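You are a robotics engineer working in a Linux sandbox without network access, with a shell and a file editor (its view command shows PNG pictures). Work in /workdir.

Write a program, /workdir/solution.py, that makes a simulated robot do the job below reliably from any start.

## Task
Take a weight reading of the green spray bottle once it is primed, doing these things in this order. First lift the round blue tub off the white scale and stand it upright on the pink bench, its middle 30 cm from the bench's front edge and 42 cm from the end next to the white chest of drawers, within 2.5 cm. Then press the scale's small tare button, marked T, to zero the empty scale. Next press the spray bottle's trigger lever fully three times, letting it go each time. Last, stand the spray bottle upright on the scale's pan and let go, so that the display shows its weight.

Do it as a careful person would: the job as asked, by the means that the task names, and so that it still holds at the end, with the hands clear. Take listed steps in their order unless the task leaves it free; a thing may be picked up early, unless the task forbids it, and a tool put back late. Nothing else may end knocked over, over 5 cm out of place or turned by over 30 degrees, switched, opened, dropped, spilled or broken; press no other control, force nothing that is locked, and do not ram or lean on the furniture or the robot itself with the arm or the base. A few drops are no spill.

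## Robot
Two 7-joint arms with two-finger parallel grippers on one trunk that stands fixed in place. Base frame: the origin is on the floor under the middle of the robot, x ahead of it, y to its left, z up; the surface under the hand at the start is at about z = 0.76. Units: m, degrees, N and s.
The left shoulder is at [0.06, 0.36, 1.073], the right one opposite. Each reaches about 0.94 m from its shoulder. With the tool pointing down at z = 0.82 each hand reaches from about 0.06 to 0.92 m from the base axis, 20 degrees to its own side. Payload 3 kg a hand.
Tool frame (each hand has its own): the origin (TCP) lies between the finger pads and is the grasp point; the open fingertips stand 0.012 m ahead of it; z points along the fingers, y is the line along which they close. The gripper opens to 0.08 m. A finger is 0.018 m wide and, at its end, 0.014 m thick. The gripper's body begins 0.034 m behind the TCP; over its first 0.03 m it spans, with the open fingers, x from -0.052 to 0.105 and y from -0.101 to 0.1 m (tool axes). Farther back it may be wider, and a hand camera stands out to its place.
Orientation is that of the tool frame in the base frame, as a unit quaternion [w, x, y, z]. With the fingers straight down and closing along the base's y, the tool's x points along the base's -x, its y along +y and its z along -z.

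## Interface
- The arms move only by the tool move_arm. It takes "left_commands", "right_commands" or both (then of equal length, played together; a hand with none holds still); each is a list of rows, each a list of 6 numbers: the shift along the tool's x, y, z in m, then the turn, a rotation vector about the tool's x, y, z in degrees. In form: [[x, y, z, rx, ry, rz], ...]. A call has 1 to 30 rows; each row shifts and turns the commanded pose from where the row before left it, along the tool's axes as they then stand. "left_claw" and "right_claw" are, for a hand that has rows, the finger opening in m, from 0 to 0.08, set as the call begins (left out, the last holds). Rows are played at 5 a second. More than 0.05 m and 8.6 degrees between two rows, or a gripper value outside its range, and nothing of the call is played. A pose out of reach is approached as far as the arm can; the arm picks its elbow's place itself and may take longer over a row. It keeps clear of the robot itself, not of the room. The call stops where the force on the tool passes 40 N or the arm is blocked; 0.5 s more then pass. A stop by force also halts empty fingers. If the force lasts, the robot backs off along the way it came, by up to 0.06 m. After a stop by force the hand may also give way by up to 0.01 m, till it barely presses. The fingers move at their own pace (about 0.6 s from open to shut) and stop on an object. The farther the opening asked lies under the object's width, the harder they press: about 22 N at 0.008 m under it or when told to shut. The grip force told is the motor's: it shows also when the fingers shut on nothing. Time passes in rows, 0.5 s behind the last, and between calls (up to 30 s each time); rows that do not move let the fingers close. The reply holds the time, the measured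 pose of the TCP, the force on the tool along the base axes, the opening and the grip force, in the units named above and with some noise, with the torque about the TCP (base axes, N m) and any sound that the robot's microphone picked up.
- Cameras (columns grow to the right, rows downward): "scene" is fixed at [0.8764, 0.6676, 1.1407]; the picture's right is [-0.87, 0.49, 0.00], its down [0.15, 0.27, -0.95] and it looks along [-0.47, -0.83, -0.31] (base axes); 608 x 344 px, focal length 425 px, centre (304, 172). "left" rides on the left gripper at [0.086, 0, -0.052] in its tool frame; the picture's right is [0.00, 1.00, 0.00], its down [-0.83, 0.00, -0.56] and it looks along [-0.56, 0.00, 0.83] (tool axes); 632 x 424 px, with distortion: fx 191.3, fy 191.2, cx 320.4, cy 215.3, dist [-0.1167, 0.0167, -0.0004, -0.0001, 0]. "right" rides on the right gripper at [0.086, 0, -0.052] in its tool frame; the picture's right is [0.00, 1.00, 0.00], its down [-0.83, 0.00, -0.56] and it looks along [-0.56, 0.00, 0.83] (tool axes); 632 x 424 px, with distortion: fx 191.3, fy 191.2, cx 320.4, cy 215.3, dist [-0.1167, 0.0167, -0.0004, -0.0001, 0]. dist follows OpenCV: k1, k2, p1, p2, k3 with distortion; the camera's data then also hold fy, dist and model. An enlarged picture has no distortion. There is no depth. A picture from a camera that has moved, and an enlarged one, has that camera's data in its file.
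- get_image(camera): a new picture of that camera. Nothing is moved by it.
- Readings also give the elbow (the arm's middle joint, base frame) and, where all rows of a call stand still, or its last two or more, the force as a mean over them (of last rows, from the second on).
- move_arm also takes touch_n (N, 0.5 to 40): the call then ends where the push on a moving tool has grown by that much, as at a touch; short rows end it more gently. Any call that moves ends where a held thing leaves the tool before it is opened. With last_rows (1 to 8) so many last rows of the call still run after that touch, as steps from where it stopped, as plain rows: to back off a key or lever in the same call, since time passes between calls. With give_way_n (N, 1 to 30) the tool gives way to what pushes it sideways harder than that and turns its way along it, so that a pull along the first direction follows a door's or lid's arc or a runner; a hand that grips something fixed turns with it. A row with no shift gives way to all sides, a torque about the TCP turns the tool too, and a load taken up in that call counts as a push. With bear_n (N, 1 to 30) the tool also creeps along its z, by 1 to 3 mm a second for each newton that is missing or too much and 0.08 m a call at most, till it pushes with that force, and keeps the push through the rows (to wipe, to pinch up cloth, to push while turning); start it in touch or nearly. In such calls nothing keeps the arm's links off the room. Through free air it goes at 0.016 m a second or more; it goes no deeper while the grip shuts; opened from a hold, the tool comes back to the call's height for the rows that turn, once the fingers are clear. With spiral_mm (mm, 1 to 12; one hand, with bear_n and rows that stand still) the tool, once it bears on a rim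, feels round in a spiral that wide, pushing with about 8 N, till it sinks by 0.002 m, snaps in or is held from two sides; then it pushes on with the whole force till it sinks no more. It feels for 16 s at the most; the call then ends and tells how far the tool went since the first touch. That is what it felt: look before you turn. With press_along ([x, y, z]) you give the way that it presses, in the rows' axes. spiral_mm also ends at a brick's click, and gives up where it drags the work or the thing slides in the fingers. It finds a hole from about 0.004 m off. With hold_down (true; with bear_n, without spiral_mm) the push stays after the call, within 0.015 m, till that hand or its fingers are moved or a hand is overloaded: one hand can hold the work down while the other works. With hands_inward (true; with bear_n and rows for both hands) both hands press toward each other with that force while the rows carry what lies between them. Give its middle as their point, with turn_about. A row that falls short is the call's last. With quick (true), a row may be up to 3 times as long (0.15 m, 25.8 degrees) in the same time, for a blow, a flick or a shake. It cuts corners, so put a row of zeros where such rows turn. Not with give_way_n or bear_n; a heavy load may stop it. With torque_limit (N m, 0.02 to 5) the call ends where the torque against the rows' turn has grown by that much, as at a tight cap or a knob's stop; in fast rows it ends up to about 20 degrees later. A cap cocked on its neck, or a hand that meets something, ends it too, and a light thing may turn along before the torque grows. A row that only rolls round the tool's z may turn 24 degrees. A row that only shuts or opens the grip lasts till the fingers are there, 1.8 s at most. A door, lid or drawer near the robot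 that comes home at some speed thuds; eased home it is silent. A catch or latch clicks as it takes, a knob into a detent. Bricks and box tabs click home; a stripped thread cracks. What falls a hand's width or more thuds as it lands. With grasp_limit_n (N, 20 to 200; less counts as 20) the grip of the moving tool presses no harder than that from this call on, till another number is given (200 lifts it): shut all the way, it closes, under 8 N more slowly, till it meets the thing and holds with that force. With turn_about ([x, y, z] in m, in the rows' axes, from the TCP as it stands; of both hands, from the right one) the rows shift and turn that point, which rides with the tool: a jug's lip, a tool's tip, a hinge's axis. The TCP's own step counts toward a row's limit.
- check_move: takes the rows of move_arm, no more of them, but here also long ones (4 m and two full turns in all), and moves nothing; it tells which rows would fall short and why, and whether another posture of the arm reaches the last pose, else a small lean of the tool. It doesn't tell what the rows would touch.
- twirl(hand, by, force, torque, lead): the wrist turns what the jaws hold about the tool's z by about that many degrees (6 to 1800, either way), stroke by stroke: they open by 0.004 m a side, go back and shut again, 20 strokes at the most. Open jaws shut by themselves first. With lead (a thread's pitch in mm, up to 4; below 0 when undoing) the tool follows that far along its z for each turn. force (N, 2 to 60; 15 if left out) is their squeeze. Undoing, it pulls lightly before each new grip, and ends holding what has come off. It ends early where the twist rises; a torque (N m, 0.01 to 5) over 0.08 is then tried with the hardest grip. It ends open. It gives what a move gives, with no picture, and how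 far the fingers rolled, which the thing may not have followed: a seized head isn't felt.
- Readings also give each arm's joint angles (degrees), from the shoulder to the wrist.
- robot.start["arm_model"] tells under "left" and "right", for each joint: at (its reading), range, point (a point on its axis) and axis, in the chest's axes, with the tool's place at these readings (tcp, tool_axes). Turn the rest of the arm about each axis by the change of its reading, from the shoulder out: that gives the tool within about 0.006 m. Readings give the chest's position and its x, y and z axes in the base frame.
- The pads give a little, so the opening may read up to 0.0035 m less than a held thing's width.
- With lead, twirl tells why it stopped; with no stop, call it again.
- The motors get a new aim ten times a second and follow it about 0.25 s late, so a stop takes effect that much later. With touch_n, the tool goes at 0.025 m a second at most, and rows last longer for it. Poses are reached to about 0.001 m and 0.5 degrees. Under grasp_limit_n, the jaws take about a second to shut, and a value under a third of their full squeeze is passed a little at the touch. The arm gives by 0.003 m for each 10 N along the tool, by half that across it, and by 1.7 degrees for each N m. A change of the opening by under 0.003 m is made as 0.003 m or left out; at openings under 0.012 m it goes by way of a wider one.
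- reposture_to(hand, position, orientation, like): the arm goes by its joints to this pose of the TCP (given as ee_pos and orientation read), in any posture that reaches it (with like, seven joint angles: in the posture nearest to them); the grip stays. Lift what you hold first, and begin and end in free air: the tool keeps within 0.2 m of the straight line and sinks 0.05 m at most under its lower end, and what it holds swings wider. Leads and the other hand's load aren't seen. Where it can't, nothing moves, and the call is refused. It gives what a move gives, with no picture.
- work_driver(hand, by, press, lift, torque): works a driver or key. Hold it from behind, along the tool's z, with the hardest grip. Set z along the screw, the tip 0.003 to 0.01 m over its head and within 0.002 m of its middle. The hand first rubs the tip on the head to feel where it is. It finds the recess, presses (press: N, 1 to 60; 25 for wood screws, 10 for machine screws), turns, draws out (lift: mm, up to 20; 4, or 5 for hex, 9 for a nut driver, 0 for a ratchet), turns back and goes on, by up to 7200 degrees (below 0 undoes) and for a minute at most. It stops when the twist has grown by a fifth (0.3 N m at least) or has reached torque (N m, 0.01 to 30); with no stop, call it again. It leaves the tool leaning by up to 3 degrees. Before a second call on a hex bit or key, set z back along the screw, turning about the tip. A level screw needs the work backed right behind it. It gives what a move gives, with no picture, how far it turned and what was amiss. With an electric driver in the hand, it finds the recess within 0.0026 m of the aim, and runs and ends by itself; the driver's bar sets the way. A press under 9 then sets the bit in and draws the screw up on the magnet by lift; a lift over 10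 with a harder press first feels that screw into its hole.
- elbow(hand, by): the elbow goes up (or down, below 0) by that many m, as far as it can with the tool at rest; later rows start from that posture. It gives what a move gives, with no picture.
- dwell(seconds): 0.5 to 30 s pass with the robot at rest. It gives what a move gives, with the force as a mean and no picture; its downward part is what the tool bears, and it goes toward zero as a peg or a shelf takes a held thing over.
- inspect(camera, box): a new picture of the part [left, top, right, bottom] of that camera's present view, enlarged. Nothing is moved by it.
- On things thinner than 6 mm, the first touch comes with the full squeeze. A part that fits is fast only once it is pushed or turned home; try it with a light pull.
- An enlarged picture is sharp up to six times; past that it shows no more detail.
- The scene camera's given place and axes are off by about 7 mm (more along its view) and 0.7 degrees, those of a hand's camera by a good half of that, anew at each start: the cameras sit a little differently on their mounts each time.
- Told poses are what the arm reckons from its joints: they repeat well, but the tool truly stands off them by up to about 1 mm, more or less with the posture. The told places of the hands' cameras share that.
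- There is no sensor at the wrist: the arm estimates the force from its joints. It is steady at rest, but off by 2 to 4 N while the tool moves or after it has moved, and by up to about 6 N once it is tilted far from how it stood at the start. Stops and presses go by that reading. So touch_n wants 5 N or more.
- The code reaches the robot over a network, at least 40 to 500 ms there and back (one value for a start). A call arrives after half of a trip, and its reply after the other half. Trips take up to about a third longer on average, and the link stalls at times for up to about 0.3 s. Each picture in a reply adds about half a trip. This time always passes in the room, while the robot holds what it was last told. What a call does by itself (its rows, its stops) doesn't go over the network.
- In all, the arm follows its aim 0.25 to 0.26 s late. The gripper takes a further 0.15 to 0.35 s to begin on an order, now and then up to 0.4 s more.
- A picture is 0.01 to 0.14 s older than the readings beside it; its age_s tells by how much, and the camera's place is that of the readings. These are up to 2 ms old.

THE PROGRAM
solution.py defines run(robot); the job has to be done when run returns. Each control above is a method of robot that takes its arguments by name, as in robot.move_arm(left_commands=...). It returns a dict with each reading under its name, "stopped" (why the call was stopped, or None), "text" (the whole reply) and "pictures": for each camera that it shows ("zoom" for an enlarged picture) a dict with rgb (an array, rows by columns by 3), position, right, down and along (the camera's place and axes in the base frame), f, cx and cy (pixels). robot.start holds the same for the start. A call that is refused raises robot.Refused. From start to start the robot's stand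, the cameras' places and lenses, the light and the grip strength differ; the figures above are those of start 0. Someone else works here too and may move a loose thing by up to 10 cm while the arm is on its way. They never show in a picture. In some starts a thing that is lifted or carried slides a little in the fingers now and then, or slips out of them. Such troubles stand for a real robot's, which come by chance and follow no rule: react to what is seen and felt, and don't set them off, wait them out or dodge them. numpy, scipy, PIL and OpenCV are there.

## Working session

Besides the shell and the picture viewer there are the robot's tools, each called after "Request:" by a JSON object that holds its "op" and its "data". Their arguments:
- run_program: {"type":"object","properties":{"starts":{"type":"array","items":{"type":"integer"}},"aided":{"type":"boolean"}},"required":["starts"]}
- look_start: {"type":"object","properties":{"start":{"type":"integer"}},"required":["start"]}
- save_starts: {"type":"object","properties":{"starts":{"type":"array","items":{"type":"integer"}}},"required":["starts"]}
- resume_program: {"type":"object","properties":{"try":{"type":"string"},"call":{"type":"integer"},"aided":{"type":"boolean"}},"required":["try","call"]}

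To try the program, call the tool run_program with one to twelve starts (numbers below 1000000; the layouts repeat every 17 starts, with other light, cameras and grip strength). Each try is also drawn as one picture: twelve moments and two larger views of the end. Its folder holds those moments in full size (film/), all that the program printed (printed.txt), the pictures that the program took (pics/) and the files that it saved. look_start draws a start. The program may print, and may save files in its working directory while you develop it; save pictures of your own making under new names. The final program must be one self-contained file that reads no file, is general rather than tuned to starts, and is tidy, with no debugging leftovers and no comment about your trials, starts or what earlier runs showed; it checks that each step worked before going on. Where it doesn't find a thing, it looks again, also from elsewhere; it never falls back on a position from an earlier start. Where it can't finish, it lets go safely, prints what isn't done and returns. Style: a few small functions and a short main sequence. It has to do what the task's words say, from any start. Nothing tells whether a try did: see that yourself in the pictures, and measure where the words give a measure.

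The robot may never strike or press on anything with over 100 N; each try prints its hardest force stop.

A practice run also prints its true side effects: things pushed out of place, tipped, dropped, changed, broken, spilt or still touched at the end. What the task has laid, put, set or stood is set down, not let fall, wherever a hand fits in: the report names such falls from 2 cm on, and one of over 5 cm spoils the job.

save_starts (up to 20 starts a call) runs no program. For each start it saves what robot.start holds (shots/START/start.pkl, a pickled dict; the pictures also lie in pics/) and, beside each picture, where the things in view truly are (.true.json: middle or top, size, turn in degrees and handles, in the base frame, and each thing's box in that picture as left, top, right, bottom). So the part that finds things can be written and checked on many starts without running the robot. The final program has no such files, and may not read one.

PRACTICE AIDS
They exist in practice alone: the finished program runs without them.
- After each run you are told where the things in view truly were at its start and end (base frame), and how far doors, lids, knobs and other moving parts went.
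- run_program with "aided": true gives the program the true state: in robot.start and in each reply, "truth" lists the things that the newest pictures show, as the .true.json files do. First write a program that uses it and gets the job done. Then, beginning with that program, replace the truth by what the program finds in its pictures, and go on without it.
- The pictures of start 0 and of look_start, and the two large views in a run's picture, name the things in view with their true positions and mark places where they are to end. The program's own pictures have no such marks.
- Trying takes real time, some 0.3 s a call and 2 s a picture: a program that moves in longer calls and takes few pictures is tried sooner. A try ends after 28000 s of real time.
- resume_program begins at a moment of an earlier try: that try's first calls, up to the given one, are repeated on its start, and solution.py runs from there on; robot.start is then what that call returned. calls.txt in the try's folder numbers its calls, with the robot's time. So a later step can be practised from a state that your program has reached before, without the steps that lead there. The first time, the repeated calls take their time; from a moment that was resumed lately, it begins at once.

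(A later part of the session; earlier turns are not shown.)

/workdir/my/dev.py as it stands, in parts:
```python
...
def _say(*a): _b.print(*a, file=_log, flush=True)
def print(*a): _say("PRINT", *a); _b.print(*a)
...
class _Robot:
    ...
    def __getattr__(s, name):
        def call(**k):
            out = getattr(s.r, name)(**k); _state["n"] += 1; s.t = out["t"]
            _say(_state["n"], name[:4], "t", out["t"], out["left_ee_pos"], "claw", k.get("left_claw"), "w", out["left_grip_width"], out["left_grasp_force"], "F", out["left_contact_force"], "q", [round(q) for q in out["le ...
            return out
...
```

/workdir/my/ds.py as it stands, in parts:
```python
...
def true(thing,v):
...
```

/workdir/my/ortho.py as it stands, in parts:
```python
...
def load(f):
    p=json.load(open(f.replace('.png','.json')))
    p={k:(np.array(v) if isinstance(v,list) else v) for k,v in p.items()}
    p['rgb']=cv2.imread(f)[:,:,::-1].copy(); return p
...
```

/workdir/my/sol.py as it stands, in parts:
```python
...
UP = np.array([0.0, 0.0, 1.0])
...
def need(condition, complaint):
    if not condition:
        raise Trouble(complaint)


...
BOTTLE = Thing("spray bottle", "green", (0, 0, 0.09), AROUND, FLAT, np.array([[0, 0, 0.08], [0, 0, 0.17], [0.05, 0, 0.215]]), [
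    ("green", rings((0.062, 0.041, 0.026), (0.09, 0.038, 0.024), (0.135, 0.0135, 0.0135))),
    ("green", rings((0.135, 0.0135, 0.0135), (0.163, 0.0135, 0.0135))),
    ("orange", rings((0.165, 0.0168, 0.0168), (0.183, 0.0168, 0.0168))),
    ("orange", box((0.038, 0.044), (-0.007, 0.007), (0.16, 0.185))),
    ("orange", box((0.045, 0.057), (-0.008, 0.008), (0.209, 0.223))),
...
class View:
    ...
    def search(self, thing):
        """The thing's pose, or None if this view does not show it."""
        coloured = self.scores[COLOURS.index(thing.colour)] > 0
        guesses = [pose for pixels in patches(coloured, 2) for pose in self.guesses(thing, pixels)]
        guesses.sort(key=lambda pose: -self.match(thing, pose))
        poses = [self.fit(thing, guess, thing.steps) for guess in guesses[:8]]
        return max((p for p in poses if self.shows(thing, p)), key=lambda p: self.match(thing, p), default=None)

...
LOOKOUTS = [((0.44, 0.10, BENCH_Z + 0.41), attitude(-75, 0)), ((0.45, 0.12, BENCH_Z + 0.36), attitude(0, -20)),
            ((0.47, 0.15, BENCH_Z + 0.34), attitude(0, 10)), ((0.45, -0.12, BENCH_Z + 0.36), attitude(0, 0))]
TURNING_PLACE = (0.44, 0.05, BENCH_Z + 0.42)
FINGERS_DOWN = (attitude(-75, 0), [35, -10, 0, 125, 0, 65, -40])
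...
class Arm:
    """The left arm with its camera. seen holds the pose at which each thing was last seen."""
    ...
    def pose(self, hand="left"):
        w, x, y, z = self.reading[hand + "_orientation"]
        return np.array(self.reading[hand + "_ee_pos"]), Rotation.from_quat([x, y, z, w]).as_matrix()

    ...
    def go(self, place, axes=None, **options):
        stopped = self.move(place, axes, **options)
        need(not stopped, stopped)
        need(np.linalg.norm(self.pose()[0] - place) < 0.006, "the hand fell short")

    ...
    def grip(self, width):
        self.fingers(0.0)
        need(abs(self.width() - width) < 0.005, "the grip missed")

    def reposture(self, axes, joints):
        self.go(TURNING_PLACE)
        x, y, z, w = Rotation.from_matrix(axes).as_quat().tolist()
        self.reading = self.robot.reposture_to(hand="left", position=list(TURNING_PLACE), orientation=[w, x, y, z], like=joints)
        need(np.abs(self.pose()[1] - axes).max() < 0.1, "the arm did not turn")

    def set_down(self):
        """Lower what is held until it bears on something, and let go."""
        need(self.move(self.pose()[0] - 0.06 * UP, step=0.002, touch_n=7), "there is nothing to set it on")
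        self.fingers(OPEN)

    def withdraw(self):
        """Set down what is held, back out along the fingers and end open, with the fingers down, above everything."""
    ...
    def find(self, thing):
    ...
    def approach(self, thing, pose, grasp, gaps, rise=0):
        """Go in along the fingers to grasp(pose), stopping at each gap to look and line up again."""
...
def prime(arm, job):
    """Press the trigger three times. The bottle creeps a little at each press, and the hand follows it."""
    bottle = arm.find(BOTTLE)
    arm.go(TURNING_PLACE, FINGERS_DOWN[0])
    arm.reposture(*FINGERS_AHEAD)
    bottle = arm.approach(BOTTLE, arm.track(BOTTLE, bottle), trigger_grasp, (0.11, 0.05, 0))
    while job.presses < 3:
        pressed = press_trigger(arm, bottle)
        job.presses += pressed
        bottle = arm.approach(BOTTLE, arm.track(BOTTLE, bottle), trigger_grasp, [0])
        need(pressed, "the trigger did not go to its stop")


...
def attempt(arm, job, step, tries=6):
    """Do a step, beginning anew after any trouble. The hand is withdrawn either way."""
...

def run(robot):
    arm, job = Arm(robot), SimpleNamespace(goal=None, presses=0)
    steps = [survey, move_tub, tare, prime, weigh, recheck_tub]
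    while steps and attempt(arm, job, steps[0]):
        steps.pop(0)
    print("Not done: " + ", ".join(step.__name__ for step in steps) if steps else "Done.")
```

```bash
cd /workdir && ls runs | tail -14 && ls runs/$(ls runs | tail -1) && python3 - <<'E'
import json,glob
for s in range(17):
    f=glob.glob(f'shots/{s}/**/*scene*.true.json',recursive=True)
    if not f: print(s,'none'); continue
    T=json.load(open(f[0]))
    T=T if isinstance(T,list) else T.get('things',T)
    print(s,[(t['name'][:12],[round(c,3) for c in t['centre'][:2]],round(t['yaw'])) for t in T if t['name'] in ("hair mask tub","water spray bottle","kitchen scale","olive handbag")])
E
```

```text
021_start8
021_start9
022_start100
022_start101
022_start102
022_start103
022_start104
022_start105
022_start106
022_start107
022_start108
022_start109
022_start110
022_start111
calls.txt
film
film.png
log.txt
pics
printed.txt
solution.py
views.txt
0 [('hair mask tu', [0.628, 0.21], 90), ('water spray ', [0.57, 0.042], 90), ('olive handba', [0.64, -0.17], -90), ('kitchen scal', [0.61, 0.21], -90)]
1 [('hair mask tu', [0.628, 0.11], 90), ('water spray ', [0.57, -0.058], 90), ('olive handba', [0.64, -0.27], -90), ('kitchen scal', [0.61, 0.11], -90)]
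2 [('hair mask tu', [0.578, 0.16], 90), ('water spray ', [0.52, -0.009], 90), ('olive handba', [0.59, -0.22], -90), ('kitchen scal', [0.56, 0.16], -90)]
3 [('hair mask tu', [0.628, 0.21], 90), ('water spray ', [0.57, 0.042], 90), ('olive handba', [0.64, -0.17], -90), ('kitchen scal', [0.61, 0.21], -90)]
4 [('hair mask tu', [0.628, 0.11], 90), ('water spray ', [0.57, -0.058], 90), ('olive handba', [0.64, -0.27], -90), ('kitchen scal', [0.61, 0.11], -90)]
5 [('hair mask tu', [0.578, 0.16], 90), ('water spray ', [0.52, -0.008], 90), ('olive handba', [0.59, -0.22], -90), ('kitchen scal', [0.56, 0.16], -90)]
6 [('hair mask tu', [0.628, 0.21], 90), ('water spray ', [0.57, 0.042], 90), ('olive handba', [0.64, -0.17], -90), ('kitchen scal', [0.61, 0.21], -90)]
7 [('hair mask tu', [0.628, 0.11], 90), ('water spray ', [0.57, -0.058], 90), ('olive handba', [0.64, -0.27], -90), ('kitchen scal', [0.61, 0.11], -90)]
8 [('hair mask tu', [0.578, 0.16], 90), ('water spray ', [0.52, -0.009], 90), ('olive handba', [0.59, -0.22], -90), ('kitchen scal', [0.56, 0.16], -90)]
9 [('hair mask tu', [0.628, 0.21], 90), ('water spray ', [0.57, 0.042], 90), ('olive handba', [0.64, -0.17], -90), ('kitchen scal', [0.61, 0.21], -90)]
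10 [('hair mask tu', [0.628, 0.11], 90), ('water spray ', [0.57, -0.059], 90), ('olive handba', [0.64, -0.27], -90), ('kitchen scal', [0.61, 0.11], -90)]
11 [('hair mask tu', [0.578, 0.16], 90), ('water spray ', [0.52, -0.008], 90), ('olive handba', [0.59, -0.22], -90), ('kitchen scal', [0.56, 0.16], -90)]
12 [('hair mask tu', [0.628, 0.11], 90), ('water spray ', [0.57, -0.059], 90), ('olive handba', [0.64, -0.27], -90), ('kitchen scal', [0.61, 0.11], -90)]
13 [('hair mask tu', [0.578, 0.16], 90), ('water spray ', [0.52, -0.008], 90), ('olive handba', [0.59, -0.22], -90), ('kitchen scal', [0.56, 0.16], -90)]
14 [('hair mask tu', [0.628, 0.11], 90), ('water spray ', [0.57, -0.058], 90), ('olive handba', [0.64, -0.27], -90), ('kitchen scal', [0.61, 0.11], -90)]
15 [('hair mask tu', [0.578, 0.16], 90), ('water spray ', [0.52, -0.009], 90), ('olive handba', [0.59, -0.22], -90), ('kitchen scal', [0.56, 0.16], -90)]
16 [('hair mask tu', [0.578, 0.16], 90), ('water spray ', [0.52, -0.008], 90), ('olive handba', [0.59, -0.22], -90), ('kitchen scal', [0.56, 0.16], -90)]
```

View /workdir/start0/pics/000_scene.png

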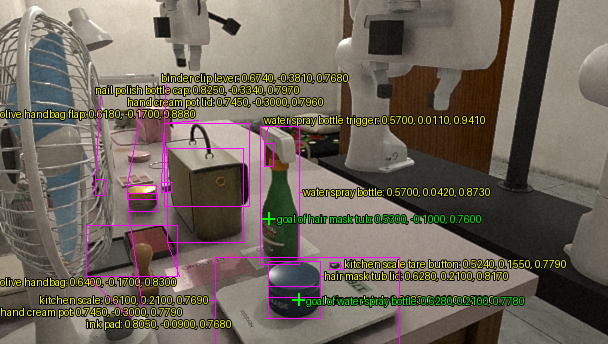

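```bash
cd /workdir && python3 - <<'E'
s=open('my/sol.py').read()
old=s[s.index("    def reposture(self, axes, joints):"):s.index("    def set_down(self):")]
new='''    def reposture(self, axes, joints):
        """Turn the hand in free air, into a posture like the given one or, if that is refused, by plain rows."""
        self.go(TURNING_PLACE)
        x, y, z, w = Rotation.from_matrix(axes).as_quat().tolist()
        try:
            self.reading = self.robot.reposture_to(hand="left", position=list(TURNING_PLACE), orientation=[w, x, y, z], like=joints)
        except self.robot.Refused:
            self.go(TURNING_PLACE, axes)
        need(np.abs(self.pose()[1] - axes).max() < 0.1, "the arm did not turn")

'''
s=s.replace(old,new)
open('my/sol.py','w').write(s)
E
cat > my/inj1.py <<'E'

def _refuse(s, **k): raise s.Refused("injected")
_Robot.reposture_to = _refuse
E
cat my/sol.py my/dev.py my/inj1.py > solution.py
```

```text
(no output)
```

Request:
{"op": "run_program", "data": {"starts": [0,1,2]}}

```text
start 0: the program ran to its end; ended at 186 s after 129 calls; force stops 0; side effects: none; picture: runs/023_start0/film.png
truly, at the start (base frame, m): hair mask tub middle [0.628, 0.21, 0.799], turned 90.0 degrees; packing bench top [0.75, -0.43, 0.76], turned 90.0 degrees; kitchen scale tare button middle [0.524, 0.155, 0.779], slid to -0.0 (shut 0.0, open 0.002); water spray bottle trigger middle [0.57, 0.011, 0.941], turned to -0.0 degrees (shut 0.0, open 20.0); water spray bottle middle [0.57, 0.042, 0.873], turned 90.0 degrees; kitchen scale pan top [0.628, 0.21, 0.778], turned -90.0 degrees; olive handbag flap middle [0.618, -0.17, 0.888], turned to -0.0 degrees (shut 0.0, open 150.0); olive handbag middle [0.64, -0.17, 0.83], turned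 -90.0 degrees; hair mask tub lid middle [0.628, 0.21, 0.817], turned 90.0 degrees; hand cream pot lid middle [0.745, -0.3, 0.796], turned -90.0 degrees; kitchen scale middle [0.61, 0.21, 0.769], turned -90.0 degrees; hand cream pot middle [0.745, -0.3, 0.779], turned -90.0 degrees; ink pad middle [0.805, -0.09, 0.768], turned -90.0 degrees; nail polish bottle cap middle [0.825, -0.334, 0.797], turned -90.0 degrees; binder clip lever middle [0.674, -0.381, 0.768], turned to -0.0 degrees (shut 0.0, open 41.0); nail polish bottle cap middle [0.819, -0.382, 0.797], turned -90.0 degrees
truly, at the end (base frame, m): hair mask tub middle [0.53, -0.099, 0.781], turned 90.0 degrees; packing bench top [0.75, -0.43, 0.76], turned 90.0 degrees; kitchen scale tare button middle [0.524, 0.155, 0.779], slid to -0.0 (shut 0.0, open 0.002); water spray bottle trigger middle [0.63, 0.169, 0.958], turned to -0.0 degrees (shut 0.0, open 20.0); water spray bottle middle [0.632, 0.199, 0.89], turned 86.0 degrees; kitchen scale pan top [0.628, 0.21, 0.778], turned -90.0 degrees; nude eyeshadow palette lid middle [0.61, -0.49, 0.771], turned to -0.0 degrees (shut 0.0, open 120.0); nude eyeshadow palette middle [0.61, -0.49, 0.764], turned -98.0 degrees; makeup brush middle [0.52, -0.74, 0.776], turned 94.0 degrees; highlighter box middle [0.59, -0.38, 0.764], turned -48.0 degrees; hair mask tub lid middle [0.53, -0.099, 0.799], turned 90.0 degrees; makeup brush middle [0.585, -0.74, 0.776], turned 87.0 degrees; olive handbag flap middle [0.618, -0.17, 0.888], turned to -0.0 degrees (shut 0.0, open 150.0); thin bangle middle [0.645, -0.595, 0.762], turned 120.0 degrees; index card middle [0.565, 0.039, 0.76], turned 180.0 degrees; kitchen scale middle [0.61, 0.21, 0.769], turned -90.0 degrees
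truly, parts that move: kitchen scale tare button slides from 0 (shut) to 2 (open) mm: -0 at the start, -0 to 1.6 on the way, -0 at the end; water spray bottle trigger turns from 0 (shut) to 20 (open) degrees: -0 at the start, -0 to 20 on the way, -0 at the end; olive handbag flap turns from 0 (shut) to 150 (open) degrees: -0 at the start, -0 to -0 on the way, -0 at the end; binder clip lever turns from 0 (shut) to 41 (open) degrees: -0 at the start, -0 to -0 on the way, -0 at the end; desk fan vanes turns from 0 (shut) to 180 (open) degrees: -0 at the start, -0 to -0 on the way, -0 at the end; nude eyeshadow palette lid turns from 0 (shut) to 120 (open) degrees: -0 at the start, -0 to -0 on the way, -0 at the end; desk fan speed dial turns from 0 (shut) to 120 (open) degrees: 0 at the start, 0 to 0 on the way, 0 at the end
Done.

start 1: the program ran to its end; ended at 218 s after 152 calls; force stops 0; side effects: none; picture: runs/023_start1/film.png
truly, at the start (base frame, m): hair mask tub middle [0.628, 0.11, 0.799], turned 90.0 degrees; packing bench top [0.75, -0.53, 0.76], turned 90.0 degrees; kitchen scale tare button middle [0.524, 0.055, 0.779], slid to -0.0 (shut 0.0, open 0.002); water spray bottle trigger middle [0.57, -0.089, 0.941], turned to -0.0 degrees (shut 0.0, open 20.0); water spray bottle middle [0.57, -0.058, 0.873], turned 90.0 degrees; kitchen scale pan top [0.628, 0.11, 0.778], turned -90.0 degrees; olive handbag flap middle [0.618, -0.27, 0.888], turned to -0.0 degrees (shut 0.0, open 150.0); olive handbag middle [0.64, -0.27, 0.83], turned -90.0 degrees; hair mask tub lid middle [0.628, 0.11, 0.817], turned 90.0 degrees; kitchen scale middle [0.61, 0.11, 0.769], turned -90.0 degrees; desk fan vanes middle [0.879, 0.08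, 1.025], turned to -0.0 degrees (shut 0.0, open 180.0); index card middle [0.565, -0.06, 0.76], turned -180.0 degrees; hand cream pot lid middle [0.745, -0.4, 0.796], turned -90.0 degrees; highlighter box middle [0.59, -0.48, 0.764], turned -48.0 degrees; hand cream pot middle [0.745, -0.4, 0.779], turned -90.0 degrees; binder clip lever middle [0.674, -0.481, 0.768], turned to -0.0 degrees (shut 0.0, open 41.0)
truly, at the end (base frame, m): hair mask tub middle [0.528, -0.199, 0.781], turned 90.0 degrees; packing bench top [0.75, -0.53, 0.76], turned 90.0 degrees; kitchen scale tare button middle [0.524, 0.055, 0.779], slid to -0.0 (shut 0.0, open 0.002); water spray bottle trigger middle [0.617, 0.074, 0.958], turned to -0.0 degrees (shut 0.0, open 20.0); water spray bottle middle [0.624, 0.104, 0.89], turned 78.0 degrees; kitchen scale pan top [0.628, 0.11, 0.778], turned -90.0 degrees; kitchen scale middle [0.61, 0.11, 0.769], turned -90.0 degrees; olive handbag flap middle [0.618, -0.27, 0.888], turned to -0.0 degrees (shut 0.0, open 150.0); highlighter box middle [0.59, -0.48, 0.764], turned -48.0 degrees; nude eyeshadow palette lid middle [0.61, -0.59, 0.771], turned to -0.0 degrees (shut 0.0, open 120.0); nude eyeshadow palette middle [0.61, -0.59, 0.764], turned -98.0 degrees; index card middle [0.565, -0.061, 0.76], turned 180.0 degrees; binder clip lever middle [0.674, -0.481, 0.768], turned to -0.0 degrees (shut 0.0, open 41.0); desk fan vanes middle [0.879, 0.08, 1.025], turned to -0.0 degrees (shut 0.0, open 180.0); binder clip middle [0.675, -0.483, 0.764], turned -170.0 degrees; olive handbag middle [0.64, -0.27, 0.83], turned -90.0 degrees
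truly, parts that move: kitchen scale tare button slides from 0 (shut) to 2 (open) mm: -0 at the start, -0 to 1.3 on the way, -0 at the end; water spray bottle trigger turns from 0 (shut) to 20 (open) degrees: -0 at the start, -0 to 20 on the way, -0 at the end; olive handbag flap turns from 0 (shut) to 150 (open) degrees: -0 at the start, -0 to -0 on the way, -0 at the end; desk fan vanes turns from 0 (shut) to 180 (open) degrees: -0 at the start, -0 to -0 on the way, -0 at the end; binder clip lever turns from 0 (shut) to 41 (open) degrees: -0 at the start, -0 to -0 on the way, -0 at the end; nude eyeshadow palette lid turns from 0 (shut) to 120 (open) degrees: -0 at the start, -0 to -0 on the way, -0 at the end; desk fan speed dial turns from 0 (shut) to 120 (open) degrees: 0 at the start, 0 to 0 on the way, 0 at the end
weigh: stopped in row 3 (left hand): the held thing left the tool; the commanded pose is now the measured one
Done.

start 2: the program ran to its end; ended at 185 s after 128 calls; force stops 0; side effects: none; picture: runs/023_start2/film.png
truly, at the start (base frame, m): hair mask tub middle [0.578, 0.16, 0.799], turned 90.0 degrees; packing bench top [0.7, -0.48, 0.76], turned 90.0 degrees; kitchen scale tare button middle [0.474, 0.105, 0.779], slid to -0.0 (shut 0.0, open 0.002); water spray bottle trigger middle [0.52, -0.039, 0.941], turned to -0.0 degrees (shut 0.0, open 20.0); water spray bottle middle [0.52, -0.009, 0.873], turned 90.0 degrees; kitchen scale pan top [0.578, 0.16, 0.778], turned -90.0 degrees; olive handbag flap middle [0.568, -0.22, 0.888], turned to -0.0 degrees (shut 0.0, open 150.0); desk fan vanes middle [0.829, 0.13, 1.025], turned to -0.0 degrees (shut 0.0, open 180.0); hair mask tub lid middle [0.578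, 0.16, 0.817], turned 90.0 degrees; olive handbag middle [0.59, -0.22, 0.83], turned -90.0 degrees; kitchen scale middle [0.56, 0.16, 0.769], turned -90.0 degrees; desk fan speed dial middle [0.8, 0.134, 0.807], turned to 0.0 degrees (shut 0.0, open 120.0); desk fan middle [0.87, 0.124, 0.959], turned -98.0 degrees; index card middle [0.515, -0.01, 0.76], turned 180.0 degrees; index card middle [0.65, -0.01, 0.76], turned -180.0 degrees; ink pad middle [0.755, -0.14, 0.768], turned -90.0 degrees
truly, at the end (base frame, m): hair mask tub middle [0.477, -0.15, 0.781], turned 90.0 degrees; packing bench top [0.7, -0.48, 0.76], turned 90.0 degrees; kitchen scale tare button middle [0.474, 0.105, 0.779], slid to -0.0 (shut 0.0, open 0.002); water spray bottle trigger middle [0.577, 0.118, 0.958], turned to -0.0 degrees (shut 0.0, open 20.0); water spray bottle middle [0.581, 0.148, 0.89], turned 83.0 degrees; kitchen scale pan top [0.578, 0.16, 0.778], turned -90.0 degrees; nude eyeshadow palette lid middle [0.56, -0.54, 0.771], turned to -0.0 degrees (shut 0.0, open 120.0); nude eyeshadow palette middle [0.56, -0.54, 0.764], turned -98.0 degrees; highlighter box middle [0.54, -0.43, 0.764], turned -48.0 degrees; olive handbag flap middle [0.568, -0.22, 0.888], turned to -0.0 degrees (shut 0.0, open 150.0); desk fan vanes middle [0.829, 0.13, 1.025], turned to -0.0 degrees (shut 0.0, open 180.0); binder clip lever middle [0.624, -0.431, 0.768], turned to -0.0 degrees (shut 0.0, open 41.0); thin bangle middle [0.595, -0.645, 0.762], turned 120.0 degrees; kitchen scale middle [0.56, 0.16, 0.769], turned -90.0 degrees; makeup brush middle [0.47, -0.79, 0.776], turned 94.0 degrees; index card middle [0.514, -0.012, 0.76], turned -180.0 degrees
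truly, parts that move: kitchen scale tare button slides from 0 (shut) to 2 (open) mm: -0 at the start, -0 to 1.5 on the way, -0 at the end; water spray bottle trigger turns from 0 (shut) to 20 (open) degrees: -0 at the start, -0 to 20 on the way, -0 at the end; olive handbag flap turns from 0 (shut) to 150 (open) degrees: -0 at the start, -0 to -0 on the way, -0 at the end; desk fan vanes turns from 0 (shut) to 180 (open) degrees: -0 at the start, -0 to -0 on the way, -0 at the end; desk fan speed dial turns from 0 (shut) to 120 (open) degrees: 0 at the start, 0 to 0 on the way, 0 at the end; nude eyeshadow palette lid turns from 0 (shut) to 120 (open) degrees: -0 at the start, -0 to -0 on the way, -0 at the end; binder clip lever turns from 0 (shut) to 41 (open) degrees: -0 at the start, -0 to -0 on the way, -0 at the end; rose eyeshadow palette lid turns from 0 (shut) to 120 (open) degrees: -0 at the start, -0 to -0 on the way, -0 at the end
Done.
```

```bash
cd /workdir && python3 my/summ.py 023; grep -n "STEP\|q \[" runs/023_start1/log.txt | awk '/STEP prime/{p=1} p' | cut -c1-230 | sed -n '1,14p;38,100p'
```

```text
== runs/023_start0
   none[12:spr]
== runs/023_start1
   weigh 119 move t 172.7 [0.5698, -0.0413, 0.9955] claw None w 0.0 16.8 F [-1.8, -1.0, 3.5] stopped in row 3 (left hand): the held thing left the tool; the commanded pose is now the measured one
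   PRINT weigh: stopped in row 3 (left hand): the held thing left the tool; the commanded pose is now the measured one
   none[12:spr,47:sca,51:spr,105:sca,109:spr,142:sca]
== runs/023_start2
   weigh 111 move t 162.4 [0.5173, -0.003, 0.9936] claw None w 0.024 20.6 F [-0.8, -2.9, -9.3] 
   
63:STEP prime
64:63 move t 93.4 [0.4396, 0.0998, 1.1693] claw None w 0.0798 0.2 F [-0.5, -0.5, 0.8] q [27, -18, 7, 124, 2, 74, -42] 
66:65 move t 95.5 [0.4408, 0.0504, 1.1797] claw None w 0.0798 0.0 F [-0.9, -1.9, 2.0] q [28, -13, 10, 116, 2, 76, -38] 
67:66 move t 96.5 [0.4398, 0.0495, 1.181] claw None w 0.0798 0.0 F [-1.1, -1.7, 2.4] q [28, -13, 10, 116, 3, 76, -38] 
68:67 move t 100.4 [0.4396, 0.0502, 1.1794] claw None w 0.0798 0.1 F [-1.4, -3.4, 1.6] q [29, -28, 22, 149, -104, 48, -50] 
70:69 move t 103.7 [0.4589, -0.0637, 0.9339] claw None w 0.0798 0.1 F [-2.9, -2.4, 1.9] q [33, 24, 30, 133, -118, 83, -28] 
72:71 move t 105.3 [0.5166, -0.0636, 0.9285] claw None w 0.0798 0.1 F [-2.6, -1.9, 0.7] q [30, 27, 26, 129, -127, 77, -28] 
74:73 move t 108.6 [0.5672, -0.0657, 0.9234] claw None w 0.0798 0.1 F [-4.6, -2.8, 1.2] q [29, 31, 23, 121, -129, 74, -30] 
76:75 move t 110.6 [0.5676, -0.0652, 0.9236] claw 0.064 w 0.064 0.5 F [-5.0, -3.1, 1.8] q [29, 31, 23, 121, -129, 74, -30] 
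77:76 move t 112.0 [0.5677, -0.0652, 0.9236] claw 0.0605 w 0.063 6.2 F [-4.7, -3.2, 0.2] q [29, 31, 23, 122, -130, 75, -30] 
78:77 move t 113.5 [0.5686, -0.0591, 0.9242] claw 0.046 w 0.0517 16.7 F [-2.9, -1.7, 1.9] q [29, 30, 23, 122, -130, 74, -32]  heard: click
79:78 move t 114.6 [0.5688, -0.059, 0.9247] claw 0.08 w 0.0796 0.1 F [-3.6, -1.6, 1.5] q [29, 30, 23, 122, -130, 73, -32] 
81:80 move t 116.0 [0.5661, -0.0599, 0.9238] claw None w 0.0796 0.0 F [-2.9, -1.6, 0.1] q [28, 29, 22, 124, -136, 70, -27] 
83:82 move t 117.9 [0.5678, -0.0595, 0.9243] claw 0.064 w 0.0636 0.1 F [-3.1, -1.5, 0.7] q [28, 29, 22, 124, -136, 70, -27] 
118:116 move t 169.2 [0.5699, -0.041, 0.963] claw None w 0.0796 0.1 F [-2.2, 0.1, 0.7] q [29, 24, 10, 103, -5, 54, -57] 
120:118 move t 171.0 [0.5699, -0.0412, 0.9633] claw 0.0 w 0.0239 22.1 F [-1.7, -0.1, 0.5] q [29, 24, 10, 103, -5, 54, -57] 
121:119 move t 172.7 [0.5698, -0.0413, 0.9955] claw None w 0.0 16.8 F [-1.8, -1.0, 3.5] q [29, 22, 11, 101, -5, 58, -57] stopped in row 3 (left hand): the held thing left the tool; the commanded pose is now the measured one
122:120 move t 174.0 [0.5698, -0.0406, 1.0498] claw None w 0.0 17.4 F [-0.9, -0.5, -0.1] q [28, 19, 11, 97, -4, 65, -58] 
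123:121 move t 175.6 [0.5697, -0.0408, 1.05] claw 0.08 w 0.08 0.1 F [-1.0, -0.4, 0.1] q [28, 19, 11, 97, -4, 65, -58] 
125:122 move t 177.5 [0.4399, 0.1001, 1.1699] claw None w 0.08 0.0 F [-1.0, -1.0, 0.5] q [25, -19, 8, 124, 3, 74, -43] 
127:124 move t 179.5 [0.4401, 0.0992, 1.1699] claw None w 0.08 0.0 F [-1.1, -0.8, 1.8] q [24, -18, 9, 123, 2, 75, -42] 
129:126 move t 182.7 [0.5664, -0.0393, 1.0633] claw None w 0.08 0.0 F [-2.5, 0.4, 1.2] q [28, 18, 12, 97, -4, 66, -57] 
131:128 move t 186.5 [0.5702, -0.039, 1.0014] claw None w 0.08 0.1 F [-1.9, 0.1, 1.1] q [27, 21, 12, 100, -5, 59, -57] 
133:130 move t 189.3 [0.5685, -0.0403, 0.9628] claw None w 0.08 0.1 F [-1.3, -0.6, 1.8] q [27, 24, 12, 103, -6, 54, -60] 
135:132 move t 191.4 [0.5685, -0.0404, 0.9628] claw 0.0 w 0.0239 22.1 F [-0.8, -1.2, 2.4] q [27, 24, 12, 103, -6, 54, -60] 
136:133 move t 192.8 [0.5683, -0.0397, 0.9938] claw None w 0.0239 22.8 F [-0.5, -0.9, -3.6] q [27, 22, 13, 102, -6, 58, -60] 
138:135 move t 196.2 [0.6253, 0.1125, 0.9951] claw None w 0.0239 22.1 F [-2.2, -1.8, -5.1] q [16, 16, 9, 109, -3, 55, -76] 
140:137 move t 199.4 [0.6259, 0.1129, 0.9802] claw None w 0.0239 21.9 F [-1.4, -1.3, -4.0] q [16, 17, 9, 110, -4, 53, -76] stopped in row 10 (left hand): the force on the tool changed by as much as was asked; the commanded pose no
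141:138 move t 201.0 [0.6256, 0.1134, 0.9802] claw 0.08 w 0.08 0.1 F [0.2, -0.7, 1.7] q [16, 17, 9, 110, -4, 53, -76] 
142:139 move t 202.5 [0.6255, 0.113, 1.05] claw None w 0.08 0.1 F [-0.8, 0.0, -0.7] q [15, 13, 9, 105, -3, 62, -76] 
143:140 move t 203.5 [0.6253, 0.1129, 1.0498] claw 0.08 w 0.08 0.0 F [-0.9, 0.0, -0.6] q [15, 13, 9, 105, -3, 62, -76] 
144:141 move t 205.5 [0.44, 0.1008, 1.1701] claw None w 0.08 0.1 F [-2.4, 0.1, 1.3] q [19, -19, 14, 124, 5, 75, -44] 
146:143 move t 209.3 [0.4496, 0.1206, 1.1203] claw None w 0.08 0.0 F [-0.1, 0.2, 1.1] q [10, -7, 17, 116, 10, 88, 24] 
148:145 move t 211.3 [0.45, 0.1192, 1.1206] claw None w 0.08 0.1 F [-0.8, 0.8, 1.7] q [10, -6, 17, 116, 10, 88, 24] 
150:147 move t 213.3 [0.45, 0.1193, 1.1206] claw None w 0.08 0.0 F [-0.9, 0.7, 1.8] q [10, -6, 17, 116, 10, 88, 24] 
151:148 move t 214.3 [0.45, 0.1193, 1.1206] claw 0.08 w 0.08 0.1 F [-0.9, 0.8, 1.8] q [10, -6, 17, 116, 10, 88, 24] 
152:STEP recheck_tub
153:149 move t 215.2 [0.4505, 0.12, 1.1193] claw None w 0.08 0.0 F [-0.7, -0.2, 0.9] q [10, -7, 16, 117, 11, 88, 24] 
155:151 move t 216.6 [0.4505, 0.1199, 1.1195] claw None w 0.08 0.1 F [-0.7, -0.3, 1.0] q [10, -7, 16, 117, 11, 88, 24] 
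156:152 move t 217.5 [0.4505, 0.1199, 1.1195] claw 0.08 w 0.08 0.0 F [-0.6, -0.3, 1.0] q [10, -7, 16, 117, 11, 88, 24] 
```

View /workdir/runs/023_start1/film.png

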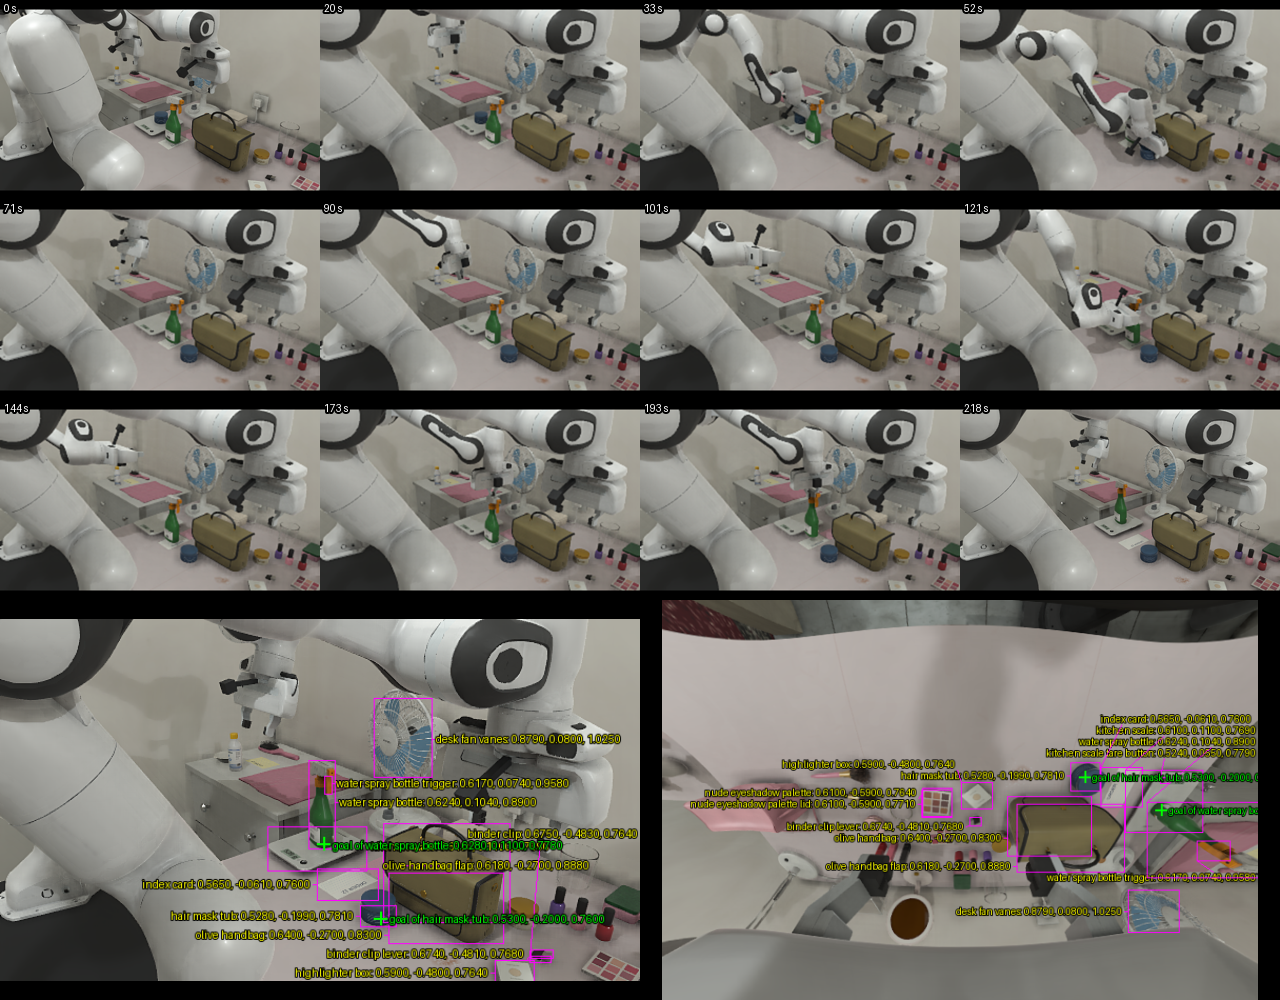

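```bash
cd /workdir && python3 - <<'E'
s=open('my/sol.py').read()
s=s.replace('''    """Press the trigger three times. The bottle creeps a little at each press, and the hand follows it."""
    bottle = arm.find(BOTTLE)
''','''    """Press the trigger three times. The bottle creeps a little at each press, and the hand follows it."""
    if job.presses == 3:
        return
    bottle = arm.find(BOTTLE)
''')
old=s[s.index("def run(robot):"):]
new='''def run(robot):
    arm, job = Arm(robot), SimpleNamespace(goal=None, presses=0)
    left_to_do = {survey: "finding the things", move_tub: "moving the tub", tare: "taring the scale",
                  prime: "priming the bottle", weigh: "weighing it", recheck_tub: "checking the tub's place"}
    for step in list(left_to_do):
        if not attempt(arm, job, step):
            print("Not done: " + ", ".join(left_to_do.values()) + ".")
            return
        del left_to_do[step]
    print("Done.")
'''
s=s.replace(old,new)
open('my/sol.py','w').write(s)
E
cat > my/inj2.py <<'E'

import os as _os, re as _re
_CASES = {0: (-0.10, 0, 0), 1: (0.10, 0, 0), 2: (-0.10, 0, 20), 3: (-0.07, 0.06, -25), 4: (0.06, -0.05, 25), 5: (-0.09, -0.03, -20)}
_prime = prime
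def prime(arm, job):
    if not hasattr(job, "shifted"):
        job.shifted = True
        _say("CWD", _os.getcwd())
        m = _re.search(r"start(\d+)", _os.getcwd())
        k = int(m[1]) % 6 if m else int(abs(arm.robot.start["left_ee_pos"][0]) * 1e4) % 6
        dx, dy, dyaw = _CASES[k]
        _b.print("case", k, _CASES[k])
        bottle = arm.approach(BOTTLE, arm.find(BOTTLE), head_grasp, (0.1, 0.04, 0))
        arm.grip(0.024)
        place, axes = arm.pose()
        arm.go(place + 0.012 * UP, step=0.01)
        arm.go(place + [dx, dy, 0.012], Rotation.from_euler("z", dyaw, degrees=True).as_matrix() @ axes, step=0.01)
        arm.withdraw()
        arm.go(*LOOKOUTS[0])
        arm.go(TURNING_PLACE, FINGERS_DOWN[0])
    _prime(arm, job)
E
cat my/sol.py my/dev.py my/inj2.py > solution.py
```

```text
(no output)
```

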